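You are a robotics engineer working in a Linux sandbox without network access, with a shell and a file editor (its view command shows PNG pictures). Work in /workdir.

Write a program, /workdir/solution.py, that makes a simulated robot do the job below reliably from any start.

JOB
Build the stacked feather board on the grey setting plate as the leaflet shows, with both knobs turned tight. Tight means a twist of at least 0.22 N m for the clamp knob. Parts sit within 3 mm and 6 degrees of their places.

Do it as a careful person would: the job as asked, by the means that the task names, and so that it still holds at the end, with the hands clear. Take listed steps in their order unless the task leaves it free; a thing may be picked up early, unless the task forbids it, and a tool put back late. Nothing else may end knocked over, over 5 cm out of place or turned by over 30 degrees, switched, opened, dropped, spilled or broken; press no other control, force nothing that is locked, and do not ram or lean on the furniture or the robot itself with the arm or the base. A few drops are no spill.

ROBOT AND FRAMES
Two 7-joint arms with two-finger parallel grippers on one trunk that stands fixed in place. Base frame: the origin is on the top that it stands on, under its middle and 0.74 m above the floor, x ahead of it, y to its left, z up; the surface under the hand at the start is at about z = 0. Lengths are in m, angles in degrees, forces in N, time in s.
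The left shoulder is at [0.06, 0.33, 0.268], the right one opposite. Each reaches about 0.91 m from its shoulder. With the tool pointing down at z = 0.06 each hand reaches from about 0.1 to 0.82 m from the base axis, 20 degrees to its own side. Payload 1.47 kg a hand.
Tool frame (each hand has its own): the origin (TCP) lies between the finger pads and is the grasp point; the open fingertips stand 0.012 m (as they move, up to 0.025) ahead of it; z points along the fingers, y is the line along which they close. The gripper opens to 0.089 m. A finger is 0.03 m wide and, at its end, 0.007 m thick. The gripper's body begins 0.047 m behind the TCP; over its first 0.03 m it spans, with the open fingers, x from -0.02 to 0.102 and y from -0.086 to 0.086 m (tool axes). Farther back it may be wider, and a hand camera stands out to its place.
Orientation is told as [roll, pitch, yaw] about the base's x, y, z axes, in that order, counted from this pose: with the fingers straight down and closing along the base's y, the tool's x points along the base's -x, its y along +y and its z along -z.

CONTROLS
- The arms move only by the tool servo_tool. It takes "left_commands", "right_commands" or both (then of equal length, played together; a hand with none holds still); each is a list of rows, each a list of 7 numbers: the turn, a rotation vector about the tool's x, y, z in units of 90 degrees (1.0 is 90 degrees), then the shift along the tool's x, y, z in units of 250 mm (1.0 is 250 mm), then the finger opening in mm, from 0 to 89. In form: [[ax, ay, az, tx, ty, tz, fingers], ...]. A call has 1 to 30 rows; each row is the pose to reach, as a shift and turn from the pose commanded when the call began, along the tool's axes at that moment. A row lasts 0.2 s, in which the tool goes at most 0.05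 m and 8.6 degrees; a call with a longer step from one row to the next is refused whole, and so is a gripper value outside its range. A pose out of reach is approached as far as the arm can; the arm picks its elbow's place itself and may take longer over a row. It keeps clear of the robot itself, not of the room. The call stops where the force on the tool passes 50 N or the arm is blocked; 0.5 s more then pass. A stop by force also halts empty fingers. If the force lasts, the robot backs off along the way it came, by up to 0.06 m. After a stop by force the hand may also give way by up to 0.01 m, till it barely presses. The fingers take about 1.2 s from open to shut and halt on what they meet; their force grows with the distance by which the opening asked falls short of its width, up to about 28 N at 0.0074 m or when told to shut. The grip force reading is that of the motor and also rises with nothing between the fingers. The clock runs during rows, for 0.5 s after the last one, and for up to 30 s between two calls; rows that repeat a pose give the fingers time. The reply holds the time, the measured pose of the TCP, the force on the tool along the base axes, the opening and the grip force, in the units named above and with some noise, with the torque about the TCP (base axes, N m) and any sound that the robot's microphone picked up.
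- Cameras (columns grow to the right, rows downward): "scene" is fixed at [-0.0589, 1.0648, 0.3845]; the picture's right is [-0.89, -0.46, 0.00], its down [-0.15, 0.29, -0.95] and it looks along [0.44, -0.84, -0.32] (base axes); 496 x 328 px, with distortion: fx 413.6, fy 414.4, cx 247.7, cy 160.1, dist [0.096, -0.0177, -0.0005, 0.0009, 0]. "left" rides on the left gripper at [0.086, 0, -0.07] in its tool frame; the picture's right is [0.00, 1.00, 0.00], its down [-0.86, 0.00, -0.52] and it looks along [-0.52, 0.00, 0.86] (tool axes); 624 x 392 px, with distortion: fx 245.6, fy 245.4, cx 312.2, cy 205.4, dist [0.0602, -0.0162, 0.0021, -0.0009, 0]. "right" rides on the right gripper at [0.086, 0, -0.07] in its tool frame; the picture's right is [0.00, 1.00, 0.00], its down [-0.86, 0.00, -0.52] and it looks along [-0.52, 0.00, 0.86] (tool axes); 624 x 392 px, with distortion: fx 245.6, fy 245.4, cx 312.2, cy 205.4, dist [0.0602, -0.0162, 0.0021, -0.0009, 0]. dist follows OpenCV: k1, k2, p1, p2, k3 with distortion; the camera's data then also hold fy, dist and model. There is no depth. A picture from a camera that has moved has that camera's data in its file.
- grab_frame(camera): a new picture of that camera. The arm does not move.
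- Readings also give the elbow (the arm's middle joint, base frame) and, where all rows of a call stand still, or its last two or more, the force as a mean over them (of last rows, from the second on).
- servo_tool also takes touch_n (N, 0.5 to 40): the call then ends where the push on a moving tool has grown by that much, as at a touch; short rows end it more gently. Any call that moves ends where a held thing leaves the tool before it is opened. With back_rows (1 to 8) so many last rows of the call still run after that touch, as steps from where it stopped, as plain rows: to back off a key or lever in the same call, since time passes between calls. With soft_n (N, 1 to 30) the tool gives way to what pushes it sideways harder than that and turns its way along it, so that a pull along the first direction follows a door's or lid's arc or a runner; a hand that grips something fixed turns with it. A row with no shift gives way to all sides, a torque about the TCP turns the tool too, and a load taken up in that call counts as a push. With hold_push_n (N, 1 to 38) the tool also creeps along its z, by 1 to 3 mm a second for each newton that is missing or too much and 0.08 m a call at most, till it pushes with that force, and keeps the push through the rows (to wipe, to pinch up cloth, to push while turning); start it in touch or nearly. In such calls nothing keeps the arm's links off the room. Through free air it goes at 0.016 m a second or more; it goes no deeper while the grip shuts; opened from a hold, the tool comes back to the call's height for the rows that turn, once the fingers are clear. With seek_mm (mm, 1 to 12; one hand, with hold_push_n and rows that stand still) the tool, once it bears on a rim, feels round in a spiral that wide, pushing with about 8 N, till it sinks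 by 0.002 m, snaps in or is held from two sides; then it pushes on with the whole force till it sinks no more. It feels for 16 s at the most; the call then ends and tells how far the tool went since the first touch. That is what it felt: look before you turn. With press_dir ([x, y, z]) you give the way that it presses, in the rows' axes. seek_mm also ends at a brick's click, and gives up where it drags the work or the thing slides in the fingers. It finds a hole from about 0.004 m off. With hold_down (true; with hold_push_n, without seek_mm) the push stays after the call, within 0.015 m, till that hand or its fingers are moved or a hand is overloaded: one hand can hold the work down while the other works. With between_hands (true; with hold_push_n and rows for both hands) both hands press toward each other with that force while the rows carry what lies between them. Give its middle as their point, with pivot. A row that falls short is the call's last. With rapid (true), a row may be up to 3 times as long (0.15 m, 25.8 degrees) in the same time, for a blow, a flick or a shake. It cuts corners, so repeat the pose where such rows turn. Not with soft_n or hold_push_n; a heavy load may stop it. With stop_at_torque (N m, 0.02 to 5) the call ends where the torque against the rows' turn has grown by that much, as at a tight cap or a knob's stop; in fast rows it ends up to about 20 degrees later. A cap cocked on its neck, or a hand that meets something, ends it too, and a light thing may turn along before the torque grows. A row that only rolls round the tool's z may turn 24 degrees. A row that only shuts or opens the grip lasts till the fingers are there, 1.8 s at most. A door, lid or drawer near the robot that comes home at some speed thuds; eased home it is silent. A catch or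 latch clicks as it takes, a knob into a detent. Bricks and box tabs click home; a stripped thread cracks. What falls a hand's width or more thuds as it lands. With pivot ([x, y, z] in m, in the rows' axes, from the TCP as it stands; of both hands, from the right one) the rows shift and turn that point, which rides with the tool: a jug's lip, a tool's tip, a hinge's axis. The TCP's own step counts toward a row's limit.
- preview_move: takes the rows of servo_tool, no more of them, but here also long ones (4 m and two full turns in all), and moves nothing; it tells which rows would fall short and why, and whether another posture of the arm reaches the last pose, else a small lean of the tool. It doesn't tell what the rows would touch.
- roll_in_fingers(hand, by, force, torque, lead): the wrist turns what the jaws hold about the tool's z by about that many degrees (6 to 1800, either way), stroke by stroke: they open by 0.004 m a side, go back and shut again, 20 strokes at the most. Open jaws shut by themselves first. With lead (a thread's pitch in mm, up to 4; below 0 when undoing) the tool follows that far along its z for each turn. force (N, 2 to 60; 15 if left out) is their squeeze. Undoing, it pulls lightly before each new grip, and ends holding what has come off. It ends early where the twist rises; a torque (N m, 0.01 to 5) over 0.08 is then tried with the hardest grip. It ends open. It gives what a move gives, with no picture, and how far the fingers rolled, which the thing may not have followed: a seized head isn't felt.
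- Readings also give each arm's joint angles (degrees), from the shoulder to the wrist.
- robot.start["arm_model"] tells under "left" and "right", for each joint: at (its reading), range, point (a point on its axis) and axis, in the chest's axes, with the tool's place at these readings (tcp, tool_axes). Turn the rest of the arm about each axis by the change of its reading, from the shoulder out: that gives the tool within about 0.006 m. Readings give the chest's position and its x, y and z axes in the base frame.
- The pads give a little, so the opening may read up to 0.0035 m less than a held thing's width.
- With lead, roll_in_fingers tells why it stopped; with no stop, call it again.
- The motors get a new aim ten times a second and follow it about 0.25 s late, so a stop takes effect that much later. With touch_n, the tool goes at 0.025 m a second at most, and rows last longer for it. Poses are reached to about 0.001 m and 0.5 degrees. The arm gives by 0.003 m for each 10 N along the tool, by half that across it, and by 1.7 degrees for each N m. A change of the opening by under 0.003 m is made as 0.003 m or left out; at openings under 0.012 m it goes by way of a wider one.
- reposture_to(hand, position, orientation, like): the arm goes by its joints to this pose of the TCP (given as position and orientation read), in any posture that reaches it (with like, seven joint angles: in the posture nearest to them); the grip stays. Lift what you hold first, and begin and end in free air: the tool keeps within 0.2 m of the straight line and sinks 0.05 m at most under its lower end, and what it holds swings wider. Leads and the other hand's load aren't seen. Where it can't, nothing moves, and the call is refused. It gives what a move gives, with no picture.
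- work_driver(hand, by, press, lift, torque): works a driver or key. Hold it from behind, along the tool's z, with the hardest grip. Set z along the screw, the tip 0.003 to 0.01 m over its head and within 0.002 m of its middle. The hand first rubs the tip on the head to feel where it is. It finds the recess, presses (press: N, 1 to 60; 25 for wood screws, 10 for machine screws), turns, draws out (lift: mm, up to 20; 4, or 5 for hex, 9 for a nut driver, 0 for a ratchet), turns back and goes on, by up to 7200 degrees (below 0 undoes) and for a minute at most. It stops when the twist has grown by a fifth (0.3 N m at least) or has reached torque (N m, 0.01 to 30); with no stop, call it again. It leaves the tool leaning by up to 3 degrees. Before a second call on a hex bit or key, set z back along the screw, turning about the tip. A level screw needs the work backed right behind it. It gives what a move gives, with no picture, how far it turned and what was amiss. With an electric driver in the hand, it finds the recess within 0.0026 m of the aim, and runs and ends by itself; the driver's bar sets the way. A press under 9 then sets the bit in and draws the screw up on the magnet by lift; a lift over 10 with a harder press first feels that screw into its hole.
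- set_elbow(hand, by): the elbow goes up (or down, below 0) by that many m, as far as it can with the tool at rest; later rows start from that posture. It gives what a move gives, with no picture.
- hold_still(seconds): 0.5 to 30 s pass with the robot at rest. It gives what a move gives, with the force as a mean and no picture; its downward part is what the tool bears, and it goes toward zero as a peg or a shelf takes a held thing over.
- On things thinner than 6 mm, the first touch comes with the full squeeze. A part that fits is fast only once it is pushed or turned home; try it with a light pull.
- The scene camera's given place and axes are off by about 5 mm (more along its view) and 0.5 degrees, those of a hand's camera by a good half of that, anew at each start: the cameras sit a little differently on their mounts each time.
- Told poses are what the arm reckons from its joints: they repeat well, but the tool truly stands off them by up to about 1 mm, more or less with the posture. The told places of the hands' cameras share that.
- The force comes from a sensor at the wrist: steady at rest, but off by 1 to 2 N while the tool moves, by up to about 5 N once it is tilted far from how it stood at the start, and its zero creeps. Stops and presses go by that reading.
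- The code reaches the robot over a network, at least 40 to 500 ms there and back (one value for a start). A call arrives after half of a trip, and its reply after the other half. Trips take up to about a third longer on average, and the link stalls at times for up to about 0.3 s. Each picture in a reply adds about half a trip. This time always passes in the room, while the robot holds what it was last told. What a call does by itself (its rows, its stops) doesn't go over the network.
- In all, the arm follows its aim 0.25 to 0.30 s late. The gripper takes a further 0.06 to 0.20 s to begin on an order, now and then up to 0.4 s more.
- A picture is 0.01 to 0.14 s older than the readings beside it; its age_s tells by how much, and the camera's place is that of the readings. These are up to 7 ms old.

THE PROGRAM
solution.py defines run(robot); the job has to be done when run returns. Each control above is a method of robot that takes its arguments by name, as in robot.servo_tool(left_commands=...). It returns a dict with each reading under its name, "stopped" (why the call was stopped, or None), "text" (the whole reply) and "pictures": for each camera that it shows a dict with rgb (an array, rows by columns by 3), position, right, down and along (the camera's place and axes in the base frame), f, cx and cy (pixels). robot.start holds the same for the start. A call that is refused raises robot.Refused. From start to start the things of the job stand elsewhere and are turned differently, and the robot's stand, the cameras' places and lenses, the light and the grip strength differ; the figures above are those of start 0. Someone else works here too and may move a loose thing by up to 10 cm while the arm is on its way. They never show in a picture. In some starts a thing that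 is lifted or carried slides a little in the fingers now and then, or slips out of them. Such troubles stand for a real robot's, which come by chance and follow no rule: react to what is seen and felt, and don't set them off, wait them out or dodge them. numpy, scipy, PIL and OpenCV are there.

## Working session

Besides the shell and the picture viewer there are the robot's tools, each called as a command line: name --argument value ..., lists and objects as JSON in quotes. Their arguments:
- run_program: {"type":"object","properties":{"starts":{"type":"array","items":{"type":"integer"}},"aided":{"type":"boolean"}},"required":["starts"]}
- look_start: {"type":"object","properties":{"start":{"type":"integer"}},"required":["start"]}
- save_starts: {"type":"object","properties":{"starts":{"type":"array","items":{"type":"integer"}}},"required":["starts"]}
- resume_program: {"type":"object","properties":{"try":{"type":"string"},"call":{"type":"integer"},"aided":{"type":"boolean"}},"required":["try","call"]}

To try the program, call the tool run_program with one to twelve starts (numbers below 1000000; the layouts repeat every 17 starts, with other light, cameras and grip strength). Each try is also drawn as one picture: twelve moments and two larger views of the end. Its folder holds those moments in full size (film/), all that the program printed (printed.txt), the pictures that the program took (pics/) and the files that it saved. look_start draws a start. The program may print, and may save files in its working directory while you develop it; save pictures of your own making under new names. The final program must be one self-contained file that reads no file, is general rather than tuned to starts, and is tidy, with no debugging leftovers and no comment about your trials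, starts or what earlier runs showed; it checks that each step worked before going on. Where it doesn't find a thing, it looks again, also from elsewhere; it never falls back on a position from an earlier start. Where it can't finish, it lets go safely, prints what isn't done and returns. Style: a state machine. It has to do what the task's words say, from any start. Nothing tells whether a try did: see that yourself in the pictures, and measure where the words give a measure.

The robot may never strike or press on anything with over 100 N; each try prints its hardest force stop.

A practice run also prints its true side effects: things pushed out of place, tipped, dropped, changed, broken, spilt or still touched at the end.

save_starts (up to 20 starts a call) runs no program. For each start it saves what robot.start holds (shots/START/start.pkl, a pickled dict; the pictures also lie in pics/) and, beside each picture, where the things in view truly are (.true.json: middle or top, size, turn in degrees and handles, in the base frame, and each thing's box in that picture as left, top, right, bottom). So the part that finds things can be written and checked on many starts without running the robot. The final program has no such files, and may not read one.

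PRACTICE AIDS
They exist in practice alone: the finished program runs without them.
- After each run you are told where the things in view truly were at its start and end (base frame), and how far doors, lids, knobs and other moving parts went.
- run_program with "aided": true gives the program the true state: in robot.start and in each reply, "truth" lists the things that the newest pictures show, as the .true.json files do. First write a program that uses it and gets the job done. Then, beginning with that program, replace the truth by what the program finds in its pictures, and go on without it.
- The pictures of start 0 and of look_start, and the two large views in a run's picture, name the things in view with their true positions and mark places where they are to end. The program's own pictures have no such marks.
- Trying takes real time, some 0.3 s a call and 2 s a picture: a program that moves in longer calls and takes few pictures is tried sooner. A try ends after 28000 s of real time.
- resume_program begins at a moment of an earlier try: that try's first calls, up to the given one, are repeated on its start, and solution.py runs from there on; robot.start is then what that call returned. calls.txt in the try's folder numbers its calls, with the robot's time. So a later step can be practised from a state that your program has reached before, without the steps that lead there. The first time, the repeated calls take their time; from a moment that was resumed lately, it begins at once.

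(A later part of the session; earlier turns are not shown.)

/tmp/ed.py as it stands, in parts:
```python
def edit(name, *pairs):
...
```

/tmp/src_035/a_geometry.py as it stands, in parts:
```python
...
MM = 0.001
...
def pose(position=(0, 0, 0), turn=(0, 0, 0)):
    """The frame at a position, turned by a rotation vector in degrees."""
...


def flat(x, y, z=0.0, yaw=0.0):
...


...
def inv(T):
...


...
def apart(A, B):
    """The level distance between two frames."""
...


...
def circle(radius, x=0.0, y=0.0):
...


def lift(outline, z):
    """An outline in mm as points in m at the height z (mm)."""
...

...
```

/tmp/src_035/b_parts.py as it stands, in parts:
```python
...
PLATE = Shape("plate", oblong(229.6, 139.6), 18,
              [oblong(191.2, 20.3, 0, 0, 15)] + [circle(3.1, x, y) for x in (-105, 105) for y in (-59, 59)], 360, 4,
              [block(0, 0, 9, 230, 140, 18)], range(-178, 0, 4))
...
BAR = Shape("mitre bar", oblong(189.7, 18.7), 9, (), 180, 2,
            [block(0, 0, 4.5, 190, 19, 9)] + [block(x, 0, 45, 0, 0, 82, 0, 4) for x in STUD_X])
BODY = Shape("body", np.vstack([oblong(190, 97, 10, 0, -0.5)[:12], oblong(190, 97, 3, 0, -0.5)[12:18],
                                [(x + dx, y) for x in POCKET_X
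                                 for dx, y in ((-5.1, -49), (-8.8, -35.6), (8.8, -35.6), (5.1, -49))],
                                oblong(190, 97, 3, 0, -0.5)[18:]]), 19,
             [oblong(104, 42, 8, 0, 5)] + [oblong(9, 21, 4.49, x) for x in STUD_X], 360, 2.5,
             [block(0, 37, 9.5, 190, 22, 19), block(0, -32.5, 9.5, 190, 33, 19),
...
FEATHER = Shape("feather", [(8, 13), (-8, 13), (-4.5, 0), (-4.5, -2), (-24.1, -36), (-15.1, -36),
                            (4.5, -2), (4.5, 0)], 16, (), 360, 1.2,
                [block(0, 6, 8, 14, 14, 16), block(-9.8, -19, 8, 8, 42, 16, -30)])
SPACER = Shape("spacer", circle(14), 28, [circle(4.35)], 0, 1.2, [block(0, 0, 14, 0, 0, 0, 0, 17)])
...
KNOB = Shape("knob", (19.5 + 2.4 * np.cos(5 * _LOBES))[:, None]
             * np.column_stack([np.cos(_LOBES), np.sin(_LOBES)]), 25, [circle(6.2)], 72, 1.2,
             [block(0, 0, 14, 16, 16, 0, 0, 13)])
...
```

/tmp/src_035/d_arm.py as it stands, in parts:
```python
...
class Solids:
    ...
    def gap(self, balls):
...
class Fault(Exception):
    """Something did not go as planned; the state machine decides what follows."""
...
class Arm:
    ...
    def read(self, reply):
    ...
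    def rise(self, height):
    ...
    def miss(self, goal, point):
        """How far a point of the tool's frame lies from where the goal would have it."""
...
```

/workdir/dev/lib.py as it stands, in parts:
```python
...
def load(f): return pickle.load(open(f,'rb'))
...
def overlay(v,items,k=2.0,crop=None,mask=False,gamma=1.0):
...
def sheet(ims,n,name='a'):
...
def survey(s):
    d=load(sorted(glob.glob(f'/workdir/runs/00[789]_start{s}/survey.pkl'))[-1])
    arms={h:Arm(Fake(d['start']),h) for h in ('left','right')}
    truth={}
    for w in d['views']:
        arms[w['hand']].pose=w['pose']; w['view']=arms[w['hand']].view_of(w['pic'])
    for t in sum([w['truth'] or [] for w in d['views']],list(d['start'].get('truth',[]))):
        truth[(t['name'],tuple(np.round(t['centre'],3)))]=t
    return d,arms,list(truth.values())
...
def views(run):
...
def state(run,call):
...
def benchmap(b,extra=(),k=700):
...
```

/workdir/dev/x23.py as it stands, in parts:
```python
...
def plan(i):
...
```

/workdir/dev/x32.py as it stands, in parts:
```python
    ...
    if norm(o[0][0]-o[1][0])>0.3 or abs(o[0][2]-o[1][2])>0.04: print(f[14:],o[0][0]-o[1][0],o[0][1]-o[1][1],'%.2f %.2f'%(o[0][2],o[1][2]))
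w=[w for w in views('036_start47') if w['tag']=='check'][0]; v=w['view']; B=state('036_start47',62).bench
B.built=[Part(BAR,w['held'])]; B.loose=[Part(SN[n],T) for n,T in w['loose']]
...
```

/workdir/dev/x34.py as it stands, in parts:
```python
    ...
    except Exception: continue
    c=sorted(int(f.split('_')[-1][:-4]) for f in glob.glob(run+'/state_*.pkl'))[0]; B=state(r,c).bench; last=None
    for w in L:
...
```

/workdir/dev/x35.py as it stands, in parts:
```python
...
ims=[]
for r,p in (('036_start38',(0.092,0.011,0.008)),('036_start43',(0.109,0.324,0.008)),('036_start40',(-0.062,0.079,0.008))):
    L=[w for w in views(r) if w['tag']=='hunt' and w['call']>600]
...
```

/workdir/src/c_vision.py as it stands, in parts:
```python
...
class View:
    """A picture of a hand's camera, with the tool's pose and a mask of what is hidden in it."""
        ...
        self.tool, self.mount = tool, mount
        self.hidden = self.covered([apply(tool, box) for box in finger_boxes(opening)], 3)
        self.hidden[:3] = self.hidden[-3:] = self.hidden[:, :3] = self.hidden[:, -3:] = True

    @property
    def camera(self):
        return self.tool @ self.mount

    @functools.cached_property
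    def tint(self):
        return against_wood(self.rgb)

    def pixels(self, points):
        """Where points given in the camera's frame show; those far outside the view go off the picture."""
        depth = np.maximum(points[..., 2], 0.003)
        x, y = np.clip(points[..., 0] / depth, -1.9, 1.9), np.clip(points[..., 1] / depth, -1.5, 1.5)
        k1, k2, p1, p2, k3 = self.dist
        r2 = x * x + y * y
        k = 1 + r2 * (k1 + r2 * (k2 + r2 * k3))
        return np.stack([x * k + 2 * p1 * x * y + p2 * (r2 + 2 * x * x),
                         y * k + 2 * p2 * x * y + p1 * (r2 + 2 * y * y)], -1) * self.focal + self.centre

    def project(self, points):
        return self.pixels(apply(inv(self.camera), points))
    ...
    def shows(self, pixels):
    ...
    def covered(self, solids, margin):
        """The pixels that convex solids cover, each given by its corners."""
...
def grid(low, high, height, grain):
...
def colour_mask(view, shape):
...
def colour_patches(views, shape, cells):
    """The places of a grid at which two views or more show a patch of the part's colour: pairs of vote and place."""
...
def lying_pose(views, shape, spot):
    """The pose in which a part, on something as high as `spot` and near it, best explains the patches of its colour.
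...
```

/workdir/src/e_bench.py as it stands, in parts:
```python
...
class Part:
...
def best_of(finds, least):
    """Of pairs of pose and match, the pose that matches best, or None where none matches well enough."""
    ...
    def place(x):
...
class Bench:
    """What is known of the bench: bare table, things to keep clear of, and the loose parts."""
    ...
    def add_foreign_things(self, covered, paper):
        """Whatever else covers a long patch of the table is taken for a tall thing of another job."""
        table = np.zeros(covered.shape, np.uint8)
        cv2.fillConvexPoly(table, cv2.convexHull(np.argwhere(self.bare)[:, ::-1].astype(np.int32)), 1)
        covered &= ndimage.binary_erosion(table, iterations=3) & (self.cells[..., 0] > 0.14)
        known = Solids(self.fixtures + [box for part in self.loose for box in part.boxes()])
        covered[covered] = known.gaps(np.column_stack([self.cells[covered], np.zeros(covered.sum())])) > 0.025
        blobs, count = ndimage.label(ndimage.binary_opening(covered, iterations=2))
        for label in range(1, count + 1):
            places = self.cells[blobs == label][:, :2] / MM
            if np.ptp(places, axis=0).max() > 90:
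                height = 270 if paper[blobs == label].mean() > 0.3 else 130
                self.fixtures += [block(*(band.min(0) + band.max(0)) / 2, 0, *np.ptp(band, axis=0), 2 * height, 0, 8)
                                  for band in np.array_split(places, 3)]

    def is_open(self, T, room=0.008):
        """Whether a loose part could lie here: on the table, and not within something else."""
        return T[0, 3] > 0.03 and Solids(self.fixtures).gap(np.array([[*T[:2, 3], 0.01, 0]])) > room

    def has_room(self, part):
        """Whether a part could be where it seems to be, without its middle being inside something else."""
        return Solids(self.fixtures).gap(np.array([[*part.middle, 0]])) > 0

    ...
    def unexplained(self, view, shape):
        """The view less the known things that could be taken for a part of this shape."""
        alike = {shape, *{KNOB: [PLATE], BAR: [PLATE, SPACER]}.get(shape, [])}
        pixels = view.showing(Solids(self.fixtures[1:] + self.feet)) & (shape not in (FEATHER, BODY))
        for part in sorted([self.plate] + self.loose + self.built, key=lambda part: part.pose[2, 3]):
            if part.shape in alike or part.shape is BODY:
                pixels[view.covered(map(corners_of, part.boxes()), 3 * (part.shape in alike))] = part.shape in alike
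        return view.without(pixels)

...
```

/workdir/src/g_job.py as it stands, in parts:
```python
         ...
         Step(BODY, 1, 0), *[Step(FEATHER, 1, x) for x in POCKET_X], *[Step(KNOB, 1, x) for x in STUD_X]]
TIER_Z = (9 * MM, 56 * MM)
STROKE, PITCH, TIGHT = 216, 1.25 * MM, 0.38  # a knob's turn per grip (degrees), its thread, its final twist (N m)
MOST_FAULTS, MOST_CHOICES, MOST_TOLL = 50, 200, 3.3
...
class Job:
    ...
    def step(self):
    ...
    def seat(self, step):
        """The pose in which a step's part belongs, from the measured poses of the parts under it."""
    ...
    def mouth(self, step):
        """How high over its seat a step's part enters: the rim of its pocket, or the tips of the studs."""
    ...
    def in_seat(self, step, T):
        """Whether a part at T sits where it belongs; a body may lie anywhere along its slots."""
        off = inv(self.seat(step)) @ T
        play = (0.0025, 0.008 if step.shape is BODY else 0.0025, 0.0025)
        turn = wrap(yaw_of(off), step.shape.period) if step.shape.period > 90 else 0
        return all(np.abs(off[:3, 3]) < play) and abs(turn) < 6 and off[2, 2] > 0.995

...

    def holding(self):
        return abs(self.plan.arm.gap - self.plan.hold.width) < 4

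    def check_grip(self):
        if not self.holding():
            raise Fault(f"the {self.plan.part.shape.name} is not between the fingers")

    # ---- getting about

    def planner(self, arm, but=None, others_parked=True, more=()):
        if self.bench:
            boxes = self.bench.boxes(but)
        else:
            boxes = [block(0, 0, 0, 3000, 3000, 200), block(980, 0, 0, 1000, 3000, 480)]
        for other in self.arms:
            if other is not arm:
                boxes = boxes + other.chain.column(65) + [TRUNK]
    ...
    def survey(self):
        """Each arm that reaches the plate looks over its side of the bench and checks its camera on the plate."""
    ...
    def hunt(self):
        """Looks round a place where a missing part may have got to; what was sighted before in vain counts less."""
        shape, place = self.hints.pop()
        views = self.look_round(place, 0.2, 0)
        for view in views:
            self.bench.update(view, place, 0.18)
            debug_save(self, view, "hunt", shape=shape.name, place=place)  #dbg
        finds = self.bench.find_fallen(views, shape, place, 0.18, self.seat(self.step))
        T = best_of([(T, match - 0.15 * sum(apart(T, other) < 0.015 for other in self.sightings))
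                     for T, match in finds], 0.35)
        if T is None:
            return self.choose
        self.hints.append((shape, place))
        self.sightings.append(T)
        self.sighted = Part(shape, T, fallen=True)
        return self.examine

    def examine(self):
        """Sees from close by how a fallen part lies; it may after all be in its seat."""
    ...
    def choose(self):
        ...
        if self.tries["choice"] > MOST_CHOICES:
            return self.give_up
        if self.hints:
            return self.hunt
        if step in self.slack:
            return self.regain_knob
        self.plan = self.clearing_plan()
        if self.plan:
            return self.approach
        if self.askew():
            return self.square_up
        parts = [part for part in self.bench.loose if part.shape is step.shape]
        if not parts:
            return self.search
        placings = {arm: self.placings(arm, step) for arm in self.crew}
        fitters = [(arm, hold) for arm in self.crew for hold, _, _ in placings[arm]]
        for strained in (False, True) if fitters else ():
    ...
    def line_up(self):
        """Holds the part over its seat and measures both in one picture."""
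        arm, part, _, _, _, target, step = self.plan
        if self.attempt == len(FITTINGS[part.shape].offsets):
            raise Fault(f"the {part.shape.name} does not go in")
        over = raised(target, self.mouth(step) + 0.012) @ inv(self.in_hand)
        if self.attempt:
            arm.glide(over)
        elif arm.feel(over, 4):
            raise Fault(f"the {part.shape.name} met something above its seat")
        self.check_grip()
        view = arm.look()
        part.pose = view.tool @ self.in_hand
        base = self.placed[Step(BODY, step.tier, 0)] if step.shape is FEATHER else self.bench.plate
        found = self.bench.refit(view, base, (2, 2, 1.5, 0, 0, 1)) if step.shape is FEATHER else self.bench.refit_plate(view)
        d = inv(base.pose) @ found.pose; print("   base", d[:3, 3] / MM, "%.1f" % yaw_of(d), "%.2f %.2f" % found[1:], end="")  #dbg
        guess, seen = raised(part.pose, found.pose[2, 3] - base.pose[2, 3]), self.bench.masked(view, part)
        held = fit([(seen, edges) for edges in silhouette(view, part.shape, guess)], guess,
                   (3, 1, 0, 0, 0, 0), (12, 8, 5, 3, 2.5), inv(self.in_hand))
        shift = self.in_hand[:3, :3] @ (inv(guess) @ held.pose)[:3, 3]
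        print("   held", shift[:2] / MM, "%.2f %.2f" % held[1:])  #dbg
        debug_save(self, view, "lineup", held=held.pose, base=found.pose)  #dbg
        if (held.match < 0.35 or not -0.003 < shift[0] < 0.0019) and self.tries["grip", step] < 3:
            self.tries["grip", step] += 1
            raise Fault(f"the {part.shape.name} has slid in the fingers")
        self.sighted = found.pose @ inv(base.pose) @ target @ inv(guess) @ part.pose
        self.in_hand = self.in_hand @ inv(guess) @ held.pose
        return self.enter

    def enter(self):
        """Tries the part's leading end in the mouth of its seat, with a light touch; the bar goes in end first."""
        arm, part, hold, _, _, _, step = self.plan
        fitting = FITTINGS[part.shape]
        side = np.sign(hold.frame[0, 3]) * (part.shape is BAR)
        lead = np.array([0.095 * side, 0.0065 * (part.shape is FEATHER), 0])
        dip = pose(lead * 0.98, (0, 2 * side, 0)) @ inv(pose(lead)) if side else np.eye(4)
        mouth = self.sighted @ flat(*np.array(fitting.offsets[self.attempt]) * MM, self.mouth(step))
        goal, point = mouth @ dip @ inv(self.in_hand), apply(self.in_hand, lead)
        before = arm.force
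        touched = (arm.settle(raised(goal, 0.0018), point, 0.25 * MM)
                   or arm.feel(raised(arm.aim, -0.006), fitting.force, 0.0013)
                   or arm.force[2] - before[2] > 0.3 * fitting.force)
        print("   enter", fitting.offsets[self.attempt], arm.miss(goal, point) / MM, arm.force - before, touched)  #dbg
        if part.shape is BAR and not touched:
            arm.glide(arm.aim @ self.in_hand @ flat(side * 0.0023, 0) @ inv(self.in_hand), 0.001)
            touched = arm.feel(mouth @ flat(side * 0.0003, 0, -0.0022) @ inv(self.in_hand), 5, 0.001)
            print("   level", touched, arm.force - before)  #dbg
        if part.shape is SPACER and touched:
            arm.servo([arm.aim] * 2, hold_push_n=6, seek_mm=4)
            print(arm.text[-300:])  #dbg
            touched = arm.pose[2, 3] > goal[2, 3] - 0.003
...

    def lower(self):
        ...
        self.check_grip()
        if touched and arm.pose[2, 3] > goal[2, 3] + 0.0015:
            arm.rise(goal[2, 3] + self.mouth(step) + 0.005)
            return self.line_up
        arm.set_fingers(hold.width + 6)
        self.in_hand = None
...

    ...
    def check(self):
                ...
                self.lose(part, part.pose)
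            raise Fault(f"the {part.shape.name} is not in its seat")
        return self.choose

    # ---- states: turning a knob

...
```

View /workdir/v/a.png

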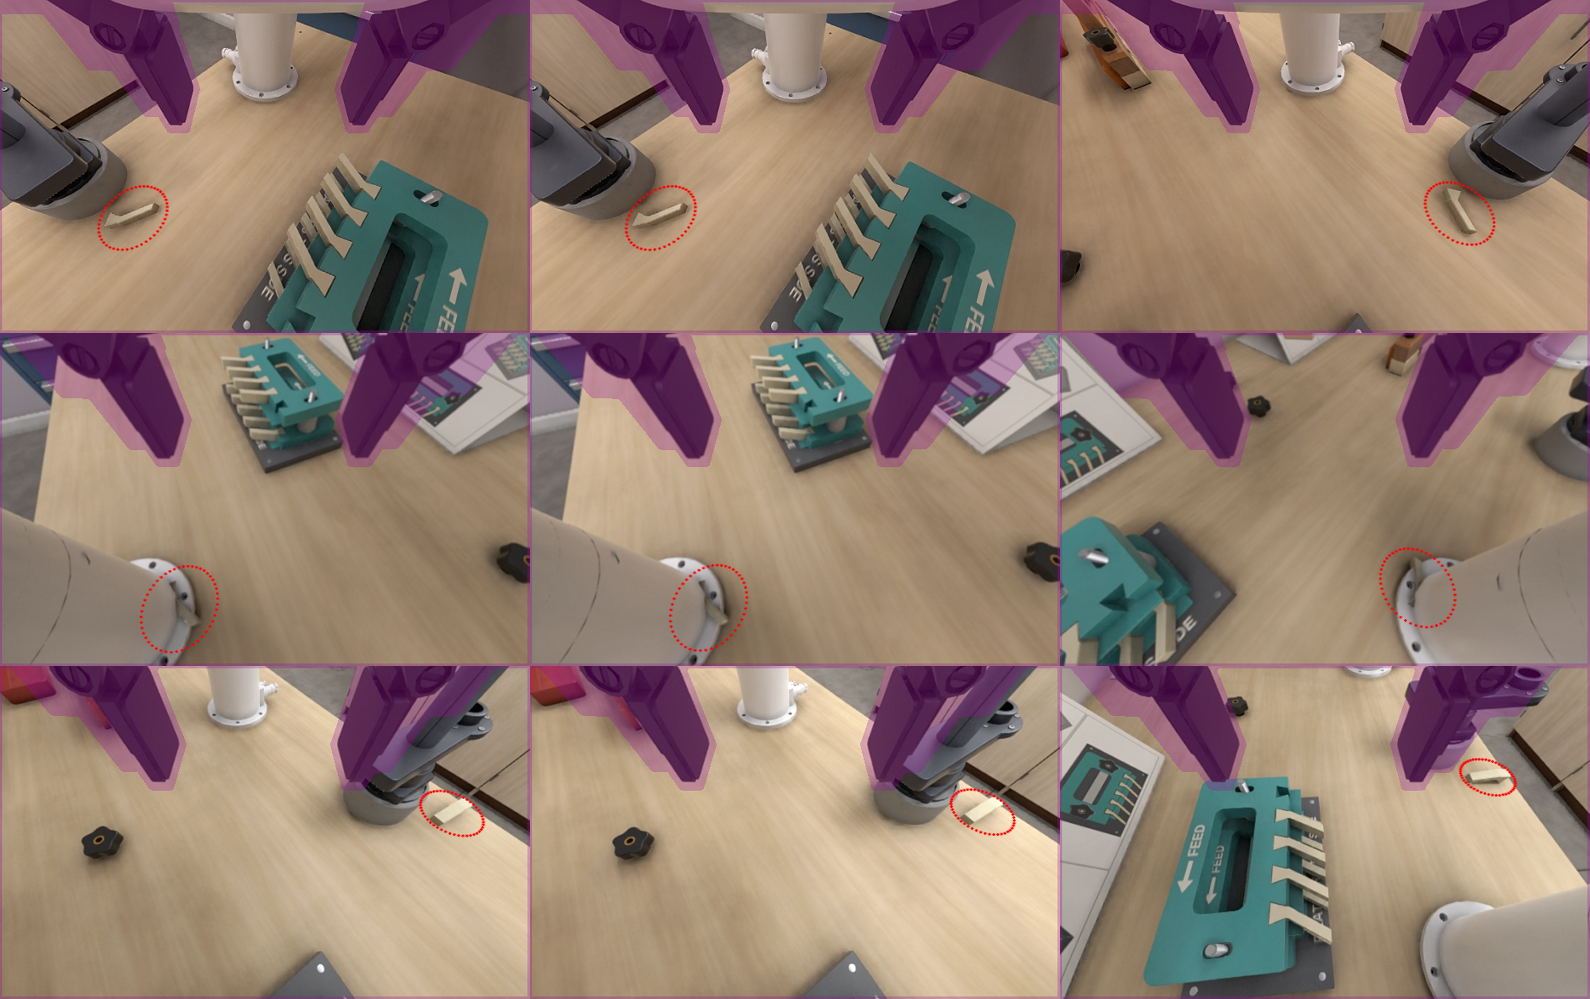

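```bash
cd /workdir/dev; export OMP_NUM_THREADS=1; cat > x36.py <<'E'
from lib import *
ims=[]; p=np.array((0.092,0.011,0.008))
for call in (622,634):
    L=[w for w in views('036_start38') if w['tag']=='hunt' and w['call']==call]
    for w in L:
        v=w['view']; u=v.project(p[None])[0]; m=colour_mask(v,FEATHER)
        print(call,u,v.shows(u[None]),v.camera[:3,3])
        if v.shows(u[None])[0]:
            x,y=u.astype(int); print(m[y-12:y+12,x-20:x+20].max(), v.tint[y-1:y+1,x-1:x+1].mean((0,1)))
        im=overlay(v,[(p+lift(circle(40),0),(0,0,255))],0.85,None,True,0.8).copy(); mm=cv2.resize(m,im.shape[1::-1])[::-1,::-1]; im[...,0]=np.maximum(im[...,0],mm*255); ims.append(im)
    vs=[w['view'] for w in L]
    print([(round(a,2),b.round(3)) for a,b in colour_patches(vs,FEATHER,grid(L[0]['place']-0.18,L[0]['place']+0.18,0.011,0.003)) if b[0]<0.2])
    print(lying_pose(vs,FEATHER,p*(1,1,0))[1])
sheet(ims,3)
E
python x36.py | sed 's/np.float[0-9]*//g'
```

```text
622 [192.235 -30.156] [False] [0.132 0.11  0.277]
622 [465.227 137.886] [ True] [0.272 0.049 0.276]
0.9771868 [-0.18   0.008 -0.041]
622 [256.839 248.929] [ True] [0.256 0.202 0.277]
0.87774503 [0.267 0.081 0.079]
[((0.28), array([0.094, 0.016, 0.011])), ((0.17), array([0.052, 0.298, 0.011]))]
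0.20349890111338684
634 [423.495 -35.496] [False] [ 0.133 -0.083  0.276]
634 [367.796 248.199] [ True] [ 0.25  -0.184  0.276]
0.78122663 [-0.464 -0.031 -0.094]
634 [155.315 143.82 ] [ True] [ 0.278 -0.032  0.277]
0.94736606 [0.113 0.052 0.025]
[((0.29), array([0.094, 0.018, 0.011]))]
0.20510639503469638
```

View /workdir/v/a.png

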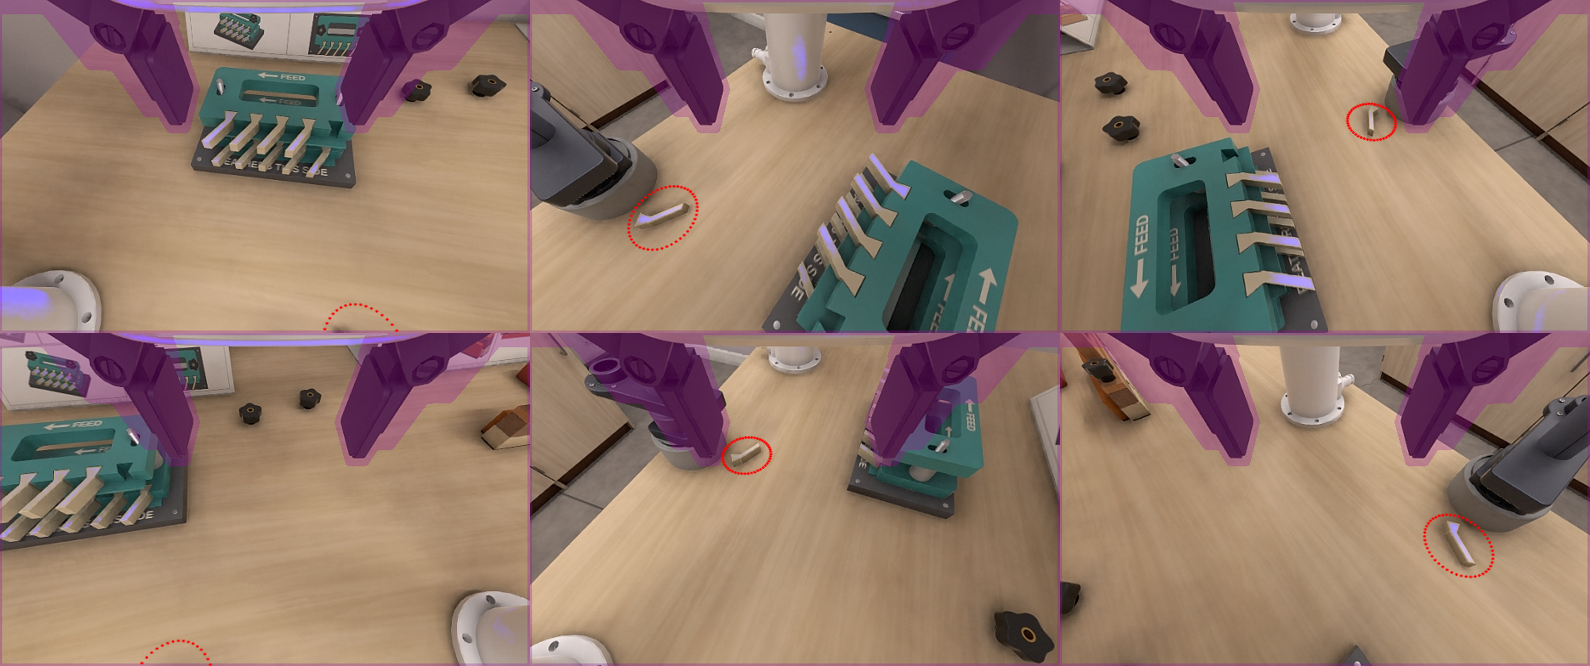

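```bash
cd /workdir; grep -E "mitre bar \[|lies|stopped" runs/036_start47/log.txt | cut -c1-150; cd dev; cat > x37.py <<'E'
from lib import *
import os,re
ims=[]
for r in ('036_start47','036_start38','036_start40','036_start42','036_start43','036_start44','036_start45','036_start46','035_start13'):
    c=sorted(int(f.split('_')[-1][:-4]) for f in glob.glob('/workdir/runs/'+r+'/state_*.pkl'))[0]; B=state(r,c).bench
    ex=[w['held'][:2,3] for w in views(r) if w['tag'] in('examine','approach') and 'held' in w] if r=='036_start47' else []
    im=benchmap(B,ex,310); k=310
    H=cv2.convexHull(B.cells[B.bare][:,:2].astype(np.float32))[:,0]
    cv2.polylines(im,[np.stack([(0.9-H[:,1])*k,(0.85-H[:,0])*k],-1).round().astype(np.int32)],True,(0,0,0),1); cv2.putText(im,r,(5,15),0,0.5,(0,0,0)); ims.append(im)
sheet(ims,3)
E
python x37.py
```

```text
   (0, 0)  mitre bar [424. 236.] left [ 18. -13.  -0. 141.   0.  52. -84.] gap 30 lean 0 0  
   check mitre bar [-2.76  0.27] 0.1 0.93 1.00
   (0, 0)  mitre bar [137. 821.] left [-78.   9.   0. 115.   0.  55. -78.] gap 39 lean 0 0  
   see mitre bar [0.14 0.82] d 6.0 seen 0.84 match 0.03
   see mitre bar [0.14 0.82] d 1.6 seen 0.76 match 0.04
   see mitre bar [0.13 0.93] d 0.2 seen 0.79 match 0.49
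   see mitre bar [0.14 0.91] d 1.5 seen 0.83 match 0.48
   (0, 0)  mitre bar [128. 933.] left [-81.  30.   0.  86.   0.  64. -82.] gap 39 lean 0 0  
   see mitre bar [0.13 0.93] d 3.4 seen 0.86 match 0.02
examine: the left arm was stopped (stopped (left hand): the force on the tool passed its limit at 60 N (the readings are from after the stop); the com
   None fallen mitre bar [  64. 1098.] left [-83.  48.   0.  60.  -2.  57.   8.] gap 60 lean 15 30  
approach: the left arm was stopped (stopped (left hand): the force on the tool passed its limit at 66 N (the readings are from after the stop); the co
   lies [247.89 784.16  45.25] [ 0.18 -0.26 -0.95] []
   None fallen mitre bar [244. 789.] left [ -64.   26.   -0.   91.    9.   76. -147.] gap 72 lean 15 32  
   (0, 0)  mitre bar [114. 896.] left [-82.  22.   0.  97.   0.  60. -82.] gap 39 lean 0 0  
   see mitre bar [0.11 0.9 ] d 0.1 seen 0.97 match 0.00
```

View /workdir/v/a.png

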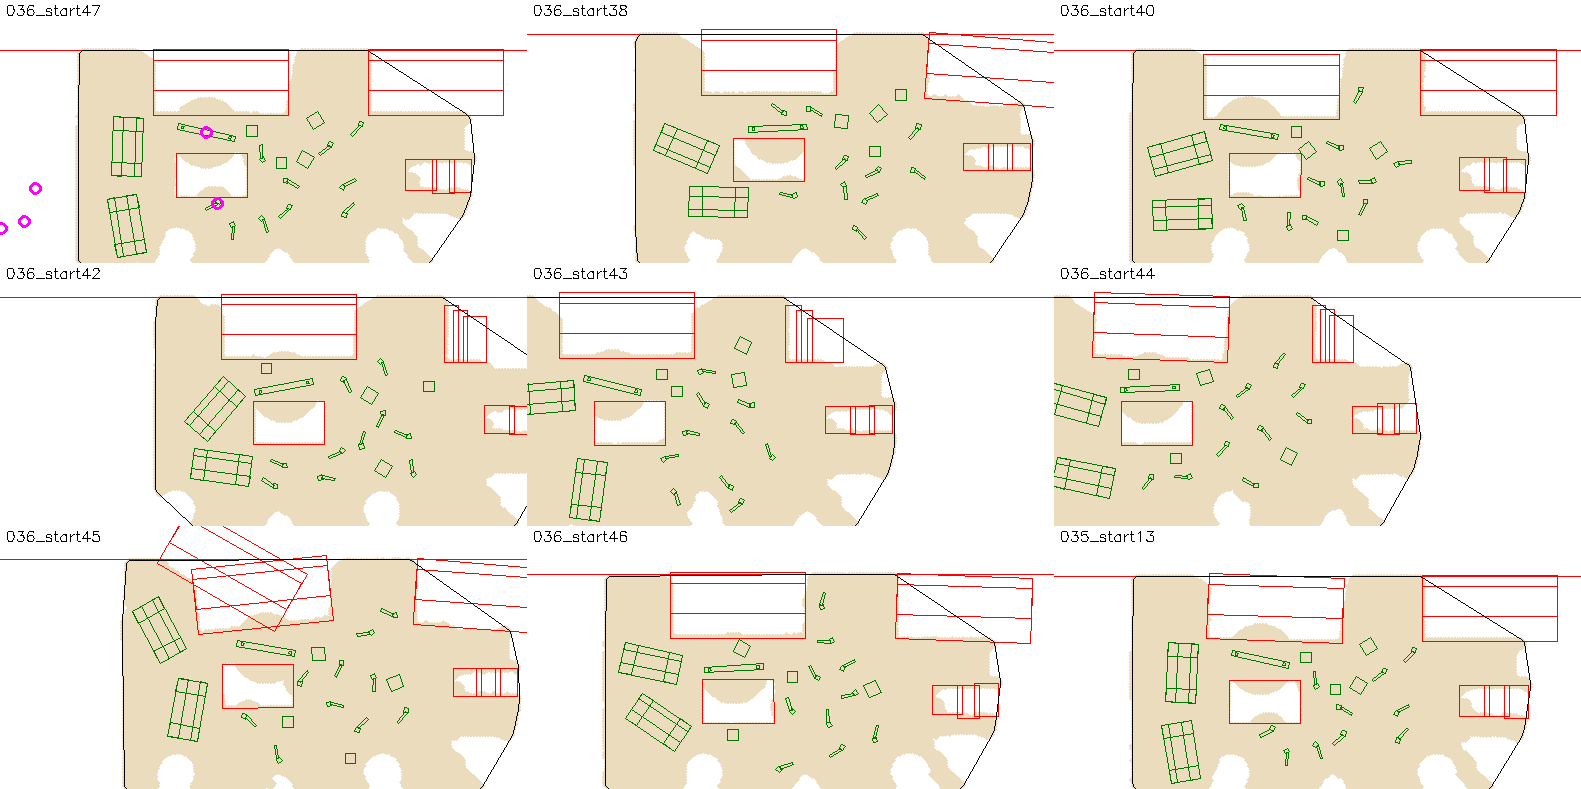

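```bash
cd /workdir; grep -h "check mitre bar" runs/03[3-6]_*/log.txt | sed 's/[][]//g' | awk '{print $4,$5,$6,$8}' | sort -n | awk '{printf "%s | ", $0} END{print ""}' | cut -c1-1500
cat > /tmp/e3.py <<'E'
exec(open('/workdir/dev/ed.py').read())
edit('e_bench.py',
'''        table = np.zeros(covered.shape, np.uint8)
        cv2.fillConvexPoly(table, cv2.convexHull(np.argwhere(self.bare)[:, ::-1].astype(np.int32)), 1)
        covered &= ndimage.binary_erosion(table, iterations=3) & (self.cells[..., 0] > 0.14)
''','''        covered[covered] = [cell[0] > 0.14 and self.on_table(cell) for cell in self.cells[covered]]
''',
'''    def is_open(self, T, room=0.008):''','''    @functools.cached_property
    def outline(self):
        return cv2.convexHull(self.cells[self.bare][:, :2].astype(np.float32))

    def on_table(self, place):
        return cv2.pointPolygonTest(self.outline, place[:2].tolist(), True) > 0.013

    def is_open(self, T, room=0.008):''',
'return T[0, 3] > 0.03 and Solids','return self.on_table(T[:, 3]) and Solids',
'return Solids(self.fixtures).gap(np.array([[*part.middle, 0]])) > 0','return self.on_table(part.middle) and Solids(self.fixtures).gap(np.array([[*part.middle, 0]])) > 0',
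'{KNOB: [PLATE], BAR: [PLATE, SPACER]}','{KNOB: [PLATE], BAR: [SPACER]}')
edit('g_job.py',
'''        play = (0.0025, 0.008 if step.shape is BODY else 0.0025, 0.0025)
''','''        play = np.array({BAR: (4.5, 3.5, 2.5), BODY: (3.5, 8, 2.5)}.get(step.shape, (2.5, 2.5, 2.5))) * MM
''',
'''        if T is None:
            return self.choose
        self.hints.append((shape, place))
''','''        if T is None:
            T = best_of([(T, match) for T, match in finds if apart(T, flat(*place)) > 0.08], 0.15)
            if T is not None and self.tries["second look", self.step] < 4:
                self.tries["second look", self.step] += 1
                self.hints.append((shape, T[:2, 3]))
            return self.choose
        self.hints.append((shape, place))
''',
'''        """Looks round a place where a missing part may have got to; what was sighted before in vain counts less."""
''','''        """Looks round a place where a missing part may have got to.

        What was sighted before in vain counts less; something doubtful off to the side gets a look of its own."""
''',
'''        if part.shape is BAR and not touched:
''','''        if touched and arm.miss(goal, point)[2] > 0.0025:
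            self.regrip()
        if part.shape is BAR and not touched:
''',
'''        if touched and arm.pose[2, 3] > goal[2, 3] + 0.0015:
            arm.rise(goal[2, 3] + self.mouth(step) + 0.005)
            return self.line_up
''','''        short = arm.pose[2, 3] - goal[2, 3]
        if touched and short > 0.0015:
            arm.rise(goal[2, 3] + self.mouth(step) + 0.012)
            if short < 0.005:
                self.regrip()
            return self.line_up
''',
'''        if (held.match < 0.35 or not -0.003 < shift[0] < 0.0019) and self.tries["grip", step] < 3:
            self.tries["grip", step] += 1
            raise Fault(f"the {part.shape.name} has slid in the fingers")
''','''        if held.match < 0.3 or not -0.003 < shift[0] < 0.0019:
            self.regrip()
''',
'''    # ---- getting about
''','''    def regrip(self):
        """Has a part that hangs askew put down and taken anew, unless that has not helped."""
        self.tries["grip", self.plan.step] += 1
        if self.tries["grip", self.plan.step] <= 3:
            raise Fault(f"the {self.plan.part.shape.name} has slid in the fingers")

    # ---- getting about
''',
'''            raise Fault(f"the {part.shape.name} is not in its seat")
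''','''            raise Fault(f"the {part.shape.name} is not in its seat")
        if part.shape is BAR:
            part.pose = self.seat(step) @ flat(*np.clip((inv(self.seat(step)) @ part.pose)[:2, 3], -BAR_PLAY, BAR_PLAY))
''',
'''TIER_Z = (9 * MM, 56 * MM)
''','''TIER_Z, BAR_PLAY = (9 * MM, 56 * MM), 0.6 * MM
''')
E
python /tmp/e3.py; grep -h "   enter" runs/03[3-6]_*/log.txt | grep True | sed 's/[][]/ /g' | awk '{print $6}' | sort -n | awk '{printf "%s ", $0} END{print ""}'; grep -h "lowered" runs/03[3-6]_*/log.txt | sed 's/[][]/ /g' | awk '{print $4}' | sort -n | awk '{printf "%s ", $0} END{print ""}'
```

```text
-2.76 0.27 0.1 1.00 | -0.87 0.13 -0.0 1.00 | -0.63 0.24 -0.1 1.00 | -0.6 0.08 0.0 1.00 | -0.37 -0.2 -0.1 1.00 | -0.34 0.22 0.1 1.00 | -0.28 0.23 -0.1 1.00 | -0.19 0.38 0.1 1.00 | -0.14 -0.07 -0.1 0.97 | -0.14 -0.08 0.1 1.00 | -0.14 -0.18 0.1 1.00 | -0.14 0.15 0.1 1.00 | -0.13 0.16 0.0 1.00 | -0.11 -0.24 0.1 1.00 | -0.09 0.21 0.0 1.00 | -0.08 0.45 0.1 1.00 | -0.07 -0.17 -0.0 1.00 | -0.06 0.02 -0.0 1.00 | -0.03 -0.11 -0.1 1.00 | -0.03 0.14 0.3 1.00 | 0.01 -0.11 -0.0 1.00 | 0.01 0.02 -0.1 1.00 | 0.04 0.19 0.1 1.00 | 0.08 -0.03 0.0 1.00 | 0.08 0.49 0.0 1.00 | 0.09 -0.16 0.0 1.00 | 0.1 0.12 0.2 1.00 | 0.11 0.1 -0.0 1.00 | 0.17 0.23 -0.1 1.00 | 0.21 -0.03 0.2 1.00 | 0.21 0.07 0.1 0.91 | 0.21 0.26 0.1 1.00 | 0.22 0.38 0.0 1.00 | 0.23 0.06 0.0 1.00 | 0.27 0.13 -0.1 1.00 | 0.3 -0.07 0.1 1.00 | 0.35 -0.24 -0.0 1.00 | 0.39 0.04 -0.1 1.00 | 0.44 0.15 0.1 1.00 | 0.46 0.16 0.0 1.00 | 0.47 -0.24 -0.0 1.00 | 0.52 0.07 0.1 1.00 | 0.54 0.08 0.2 1.00 | 0.54 0.17 -0.1 1.00 | 0.57 0.3 0.2 1.00 | 0.82 0.03 0.1 1.00 | 0.89 -0.09 -0.0 1.00 | 
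-4.15 -4.1 -4.05 -3.99 -3.91 -3.85 -3.8 -3.67 -3.54 -3.5 -3.49 -3.41 -3.3 -3.09 -3. -2.79 -2.5 -2.39 -2.39 -2.34 -2.29 -2.2 -2.2 -2.2 -2.17 -2.16 -2.1 -2. -2. -1.9 -1.85 -1.84 -1.81 -1.77 -1.74 -1.67 -1.65 -1.55 -1.54 -1.46 -1.46 -1.37 -1.34 -1.34 -1.26 -1.25 -1.25 -1.24 -1.23 -1.17 -1.13 -1.12 -1.1 -1.03 -1. -0.94 -0.91 -0.91 -0.83 -0.71 -0.7 -0.7 -0.61 -0.6 -0.55 -0.51 -0.51 -0.51 -0.5 -0.5 -0.5 -0.46 -0.46 -0.45 -0.44 -0.44 -0.41 -0.41 -0.41 -0.4 -0.4 -0.4 -0.4 -0.36 -0.35 -0.31 -0.3 -0.3 -0.26 -0.25 -0.24 -0.22 -0.21 -0.21 -0.21 -0.2 -0.2 -0.2 -0.19 -0.17 -0.15 -0.15 -0.15 -0.11 -0.11 -0.11 -0.11 -0.11 -0.11 -0.11 -0.1 -0.1 -0.09 -0.09 -0.09 -0.06 -0.06 -0.05 -0.05 -0.05 -0.05 -0.04 -0.04 -0.04 -0.04 -0.03 -0.01 -0.01 -0.01 -0.01 -0.01 -0. -0. -0. -0. 0. 0.01 0.01 0.01 0.01 0.01 0.04 0.04 0.04 0.06 0.06 0.1 0.1 0.1 0.11 0.11 0.14 0.14 0.14 0.14 0.15 0.19 0.19 0.2 0.21 0.23 0.29 0.32 0.42 0.49 0.6 0.75 0.95 1.01 1.02 1.1 1.14 1.32 1.47 1.47 1.7 1.72 1.76 1.82 1.86 1.9 1.96 1.96 1.96 1.96 2.06 2.18 2.3 2.35 2.44 2.54 2.55 2.59 2.59 2.66 2.66 2.67 2.67 2.73 2.74 2.8 2.81 2.86 2.86 2.89 2.92 2.92 2.96 3.01 3.12 3.21 3.42 3.73 3.95 4.02 4.1 
-0.5 0.9 1.3 1.4 1.9 2.3 2.4 2.5 2.5 2.6 2.7 2.7 2.7 2.9 2.9 2.9 2.9 3. 3.8 3.81 3.9 4.1 4.4 5. 5.2 5.44 6.2 8.3 11.3 11.9 12.2 12.4 14.1 14.1 15.2 15.7 17.2 17.2 17.3 17.3 17.3 17.3 17.4 17.5 17.5 17.5 17.5 17.6 17.6 17.7 17.8 17.8 17.8 17.9 30.7 30.7 30.7 30.8 30.8 30.8 30.8 30.8 30.9 30.9 30.9 30.9 30.9 30.9 30.9 30.9 30.9 31. 31. 31. 31. 31. 31. 31.1 31.1 31.1 31.1 31.1 31.1 31.2 31.5 31.5 31.5 31.5 31.6 31.6 31.8 31.8 31.8 31.9 31.9 31.9 59.6 60. 
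```

```bash
cd /workdir; for f in runs/03[3-6]_*/log.txt; do awk -v f=${f:5:12} '/^   (\(|None)/{p=$0} /lowered/{gsub(/[][]/," "); split(p,a,"["); if($4>1.5) c[a[1] " " int($4/3)*3]++} END{for(k in c) print f, k, c[k]}' $f; done | sed 's/  */ /g'; ./fl 034 | head -70
```

```text
033_start13/ (1, -24.0) feather 3 1
033_start13/ (1, -56.0) feather 3 1
033_start18/ (1, 40.0) feather 6 1
033_start18/ (1, 40.0) feather 3 1
034_start0/l (0, -78.0) spacer 15 18
034_start10/ (0, 40.0) feather 3 1
034_start10/ (0, 40.0) feather 0 1
034_start3/l (0, 0) body 9 2
034_start3/l (0, 0) body 12 4
034_start3/l (0, -78.0) spacer 30 42
034_start3/l (0, 0) body 0 2
034_start3/l (0, 0) body 60 1
034_start3/l (0, 0) body 15 2
034_start3/l (0, 0) body 57 1
034_start3/l (0, -78.0) spacer 3 2
035_start8/l (0, -56.0) feather 0 2
036_start43/ (0, -24.0) feather 0 2
036_start44/ (1, 72.0) feather 3 1
036_start44/ (1, 72.0) feather 6 1
036_start49/ (0, 8.0) feather 0 3
036_start49/ (0, -56.0) feather 0 3
036_start49/ (0, -56.0) feather 3 2
== 034_start0
  2x carry: test drop
  2x approach: the right arm has no clear route
  6x line_up: the spacer does not go in
  1x right_elbow: [0.1728, -0.085, 0.3938]
  6x choose: no spacer can be brought to its seat
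  1x Not done: spacer, body, feather, feather, feather, feather, feather, knob, knob
== 034_start1
  4x carry: test drop
  1x take: the feather has been moved
  1x check: the knob is not in its seat
  3x choose: no knob can be brought to its seat
  1x approach: the left arm has no clear route
  1x No knob is to be found.
  1x Not done: knob
== 034_start10
  1x line_up: the feather does not go in
  1x take: the spacer has been moved
  2x line_up: the feather has slid in the fingers
  2x carry: the left arm was stopped (the held thing left the tool
  1x take: the feather is out of reach this way
  3x carry: test drop
  2x check: the knob is not in its seat
  1x The feather board is built.
== 034_start11
  3x carry: test drop
  1x set_down: the feather does not stand where it was put
  1x carry: the right arm was stopped (the held thing left the tool
  7x choose: no spacer can be brought to its seat
  1x Not done: spacer, body, feather, feather, feather, feather, feather, knob, knob
== 034_start12
  1x take: the spacer has been moved
  2x carry: test drop
  1x take: the left hand was stopped (the held thing left the tool
  1x line_up: the feather does not go in
  1x line_up: the feather has slid in the fingers
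  1x take: the spacer is not between the fingers
  7x choose: no spacer can be brought to its seat
  1x Not done: spacer, body, feather, feather, feather, feather, feather, knob, knob
== 034_start14
  1x carry: test drop
  1x take: the feather has been moved
  1x The feather board is built.
== 034_start15
  3x carry: test drop
  1x take: the feather has been moved
  1x carry: the right arm has no clear route
  7x choose: no spacer can be brought to its seat
  1x Not done: spacer, body, feather, feather, feather, feather, feather, knob, knob
== 034_start16
  3x carry: test drop
  1x approach: the left arm has no clear route
  1x set_down: the feather does not stand where it was put
  1x carry: the feather is not between the fingers
  1x carry: the left arm was stopped (the held thing left the tool
  2x choose: no feather can be brought to its seat
  1x No feather is to be found.
  1x Not done: feather, knob, knob
== 034_start3
  2x carry: test drop
  3x line_up: the body has slid in the fingers
  2x line_up: the body does not go in
  4x square_up: the body on the board cannot be reached
  1x check: the spacer is not in its seat
  2x approach: the left arm has no clear route
  14x line_up: the spacer does not go in
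== 034_start4
  1x take: the body has been moved
  2x carry: test drop
  7x choose: no spacer can be brought to its seat
```

```bash
cd /workdir; for f in runs/03[3-6]_*/log.txt; do awk -v f=${f:5:12} '/^   (\(|None)/{p=$0} /enter.*True/{gsub(/[][]/," "); split(p,a,"["); if($6>1.5) c[a[1]]=c[a[1]] " " $6} END{for(k in c) print f, k, c[k]}' $f; done | sed 's/  */ /g' | cut -c1-150; n=$(grep -n "DROP" runs/036_start42/log.txt | tail -1 | cut -d: -f1); tail -n +$n runs/036_start42/log.txt | grep -v "^   see" | cut -c1-150 | sed 's/  */ /g' | head -16
```

```text
033_start8/l (0, 40.0) feather 2.55 2.54 2.73 2.44 2.86
034_start10/ (0, 40.0) feather 2.92 2.92 3.42
034_start12/ (0, -24.0) feather 1.72 1.9 1.96
035_start34/ (0, 72.0) feather 1.86 1.7
035_start8/l (0, -56.0) feather 2.35 1.96 2.18
036_start43/ (0, -24.0) feather 2.67 2.67 2.59 2.66 2.66 2.8 2.74 2.89
036_start43/ (0, -56.0) feather 2.96 2.86 3.12 3.01 2.81
036_start49/ (0, 8.0) feather 3.21 2.3
036_start49/ (0, -56.0) feather 3.95 3.73 4.1 4.02 1.96 1.96 2.06 1.76 1.82 2.59
DROP feather (1, 8.0) 0.66 [-0.09 -0.05 0.17]
carry: test drop
[recover call 467 t 718]
[choose call 470 t 719]
 fallen []
[choose call 477 t 732]
 (1, 8.0) feather [ 266. -263.] left [ 69. 37. 0. 74. -0. 69. -128.] gap 29 lean 0 0 
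 close [-0.34 -0.47] 0.2 1.00 0.96
 gap 8.0 7.8 True [-0.35 -0.05 -0.06]
 base [-0.19 -0.21 -0.11] 0.2 0.62 0.79 held [-0.31 0.59] 0.79 0.86
 enter (0, 0) [ 0.08 -0.26 -4.44] [0. 0.2 0.1] False
 check body [-0.24 -1.71] 0.1 0.68 0.86 check feather [0.13 0.74] 0.4 0.68 0.88
[choose call 500 t 768]
 None feather [239. 8.] left [ 75. -30. 0. 163. -58. 41. -76.] gap 6 lean 40 40 
 close [-1.21 0.29] -0.4 1.00 0.58
 gap 0.0 58.5 True [-0.33 0.27 2.17]
```

```bash
cd /workdir; sed -i 's/arm.miss(goal, point)\[2\] > 0.0025/arm.miss(goal, point)[2] > 0.0016/' src/g_job.py; cd dev; OMP_NUM_THREADS=1 timeout 500 python testplan.py 2>&1 | tail -8 | cut -c1-200; cat > x38.py <<'E'
# the survey's finds, with the present code, against those of the runs
from lib import *
import os
for run in sorted(glob.glob('/workdir/runs/036_start*'))[::3]:
    r=os.path.basename(run); c=sorted(int(f.split('_')[-1][:-4]) for f in glob.glob(run+'/state_*.pkl'))[0]; j=state(r,c)
    vs=[View(d,d['tool'],d['mount'].copy(),89) for d in load(run+'/survey.pkl')]; t=time.time()
    B=Bench(vs,j.plate,j.bench.feet); print(r,len(B.loose),len(j.bench.loose),len(B.fixtures),len(j.bench.fixtures),round(time.time()-t,1))
E
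OMP_NUM_THREADS=1 python x38.py; cd ..; python build.py dev cap=1300
```

```text
9 y0.57 lllllllllllLlLlLlLlll 3 0
10 y0.57 llllllllllllLlLlLlll 3 0
11 y0.07 rrrrrrrrRrlrLrRrLrRrrr 6 1
12 y0.22 LllrrrrrrlllllLlLlll 5 1
13 y0.22 LllrrrrrrrLllllrRrrr 7 1
14 y0.27 llrrrrrlllrl'LlLlLlll 5 0
15 y0.22 rlrrrrllLllrrrrlll 5 0
16 y0.27 llrrrllllll'llLlLlll 4 0
036_start38 17 17 9 9 12.5
036_start41 17 17 11 11 12.3
036_start44 17 17 10 10 12.4
036_start47 17 17 9 9 12.2
2058 lines
```

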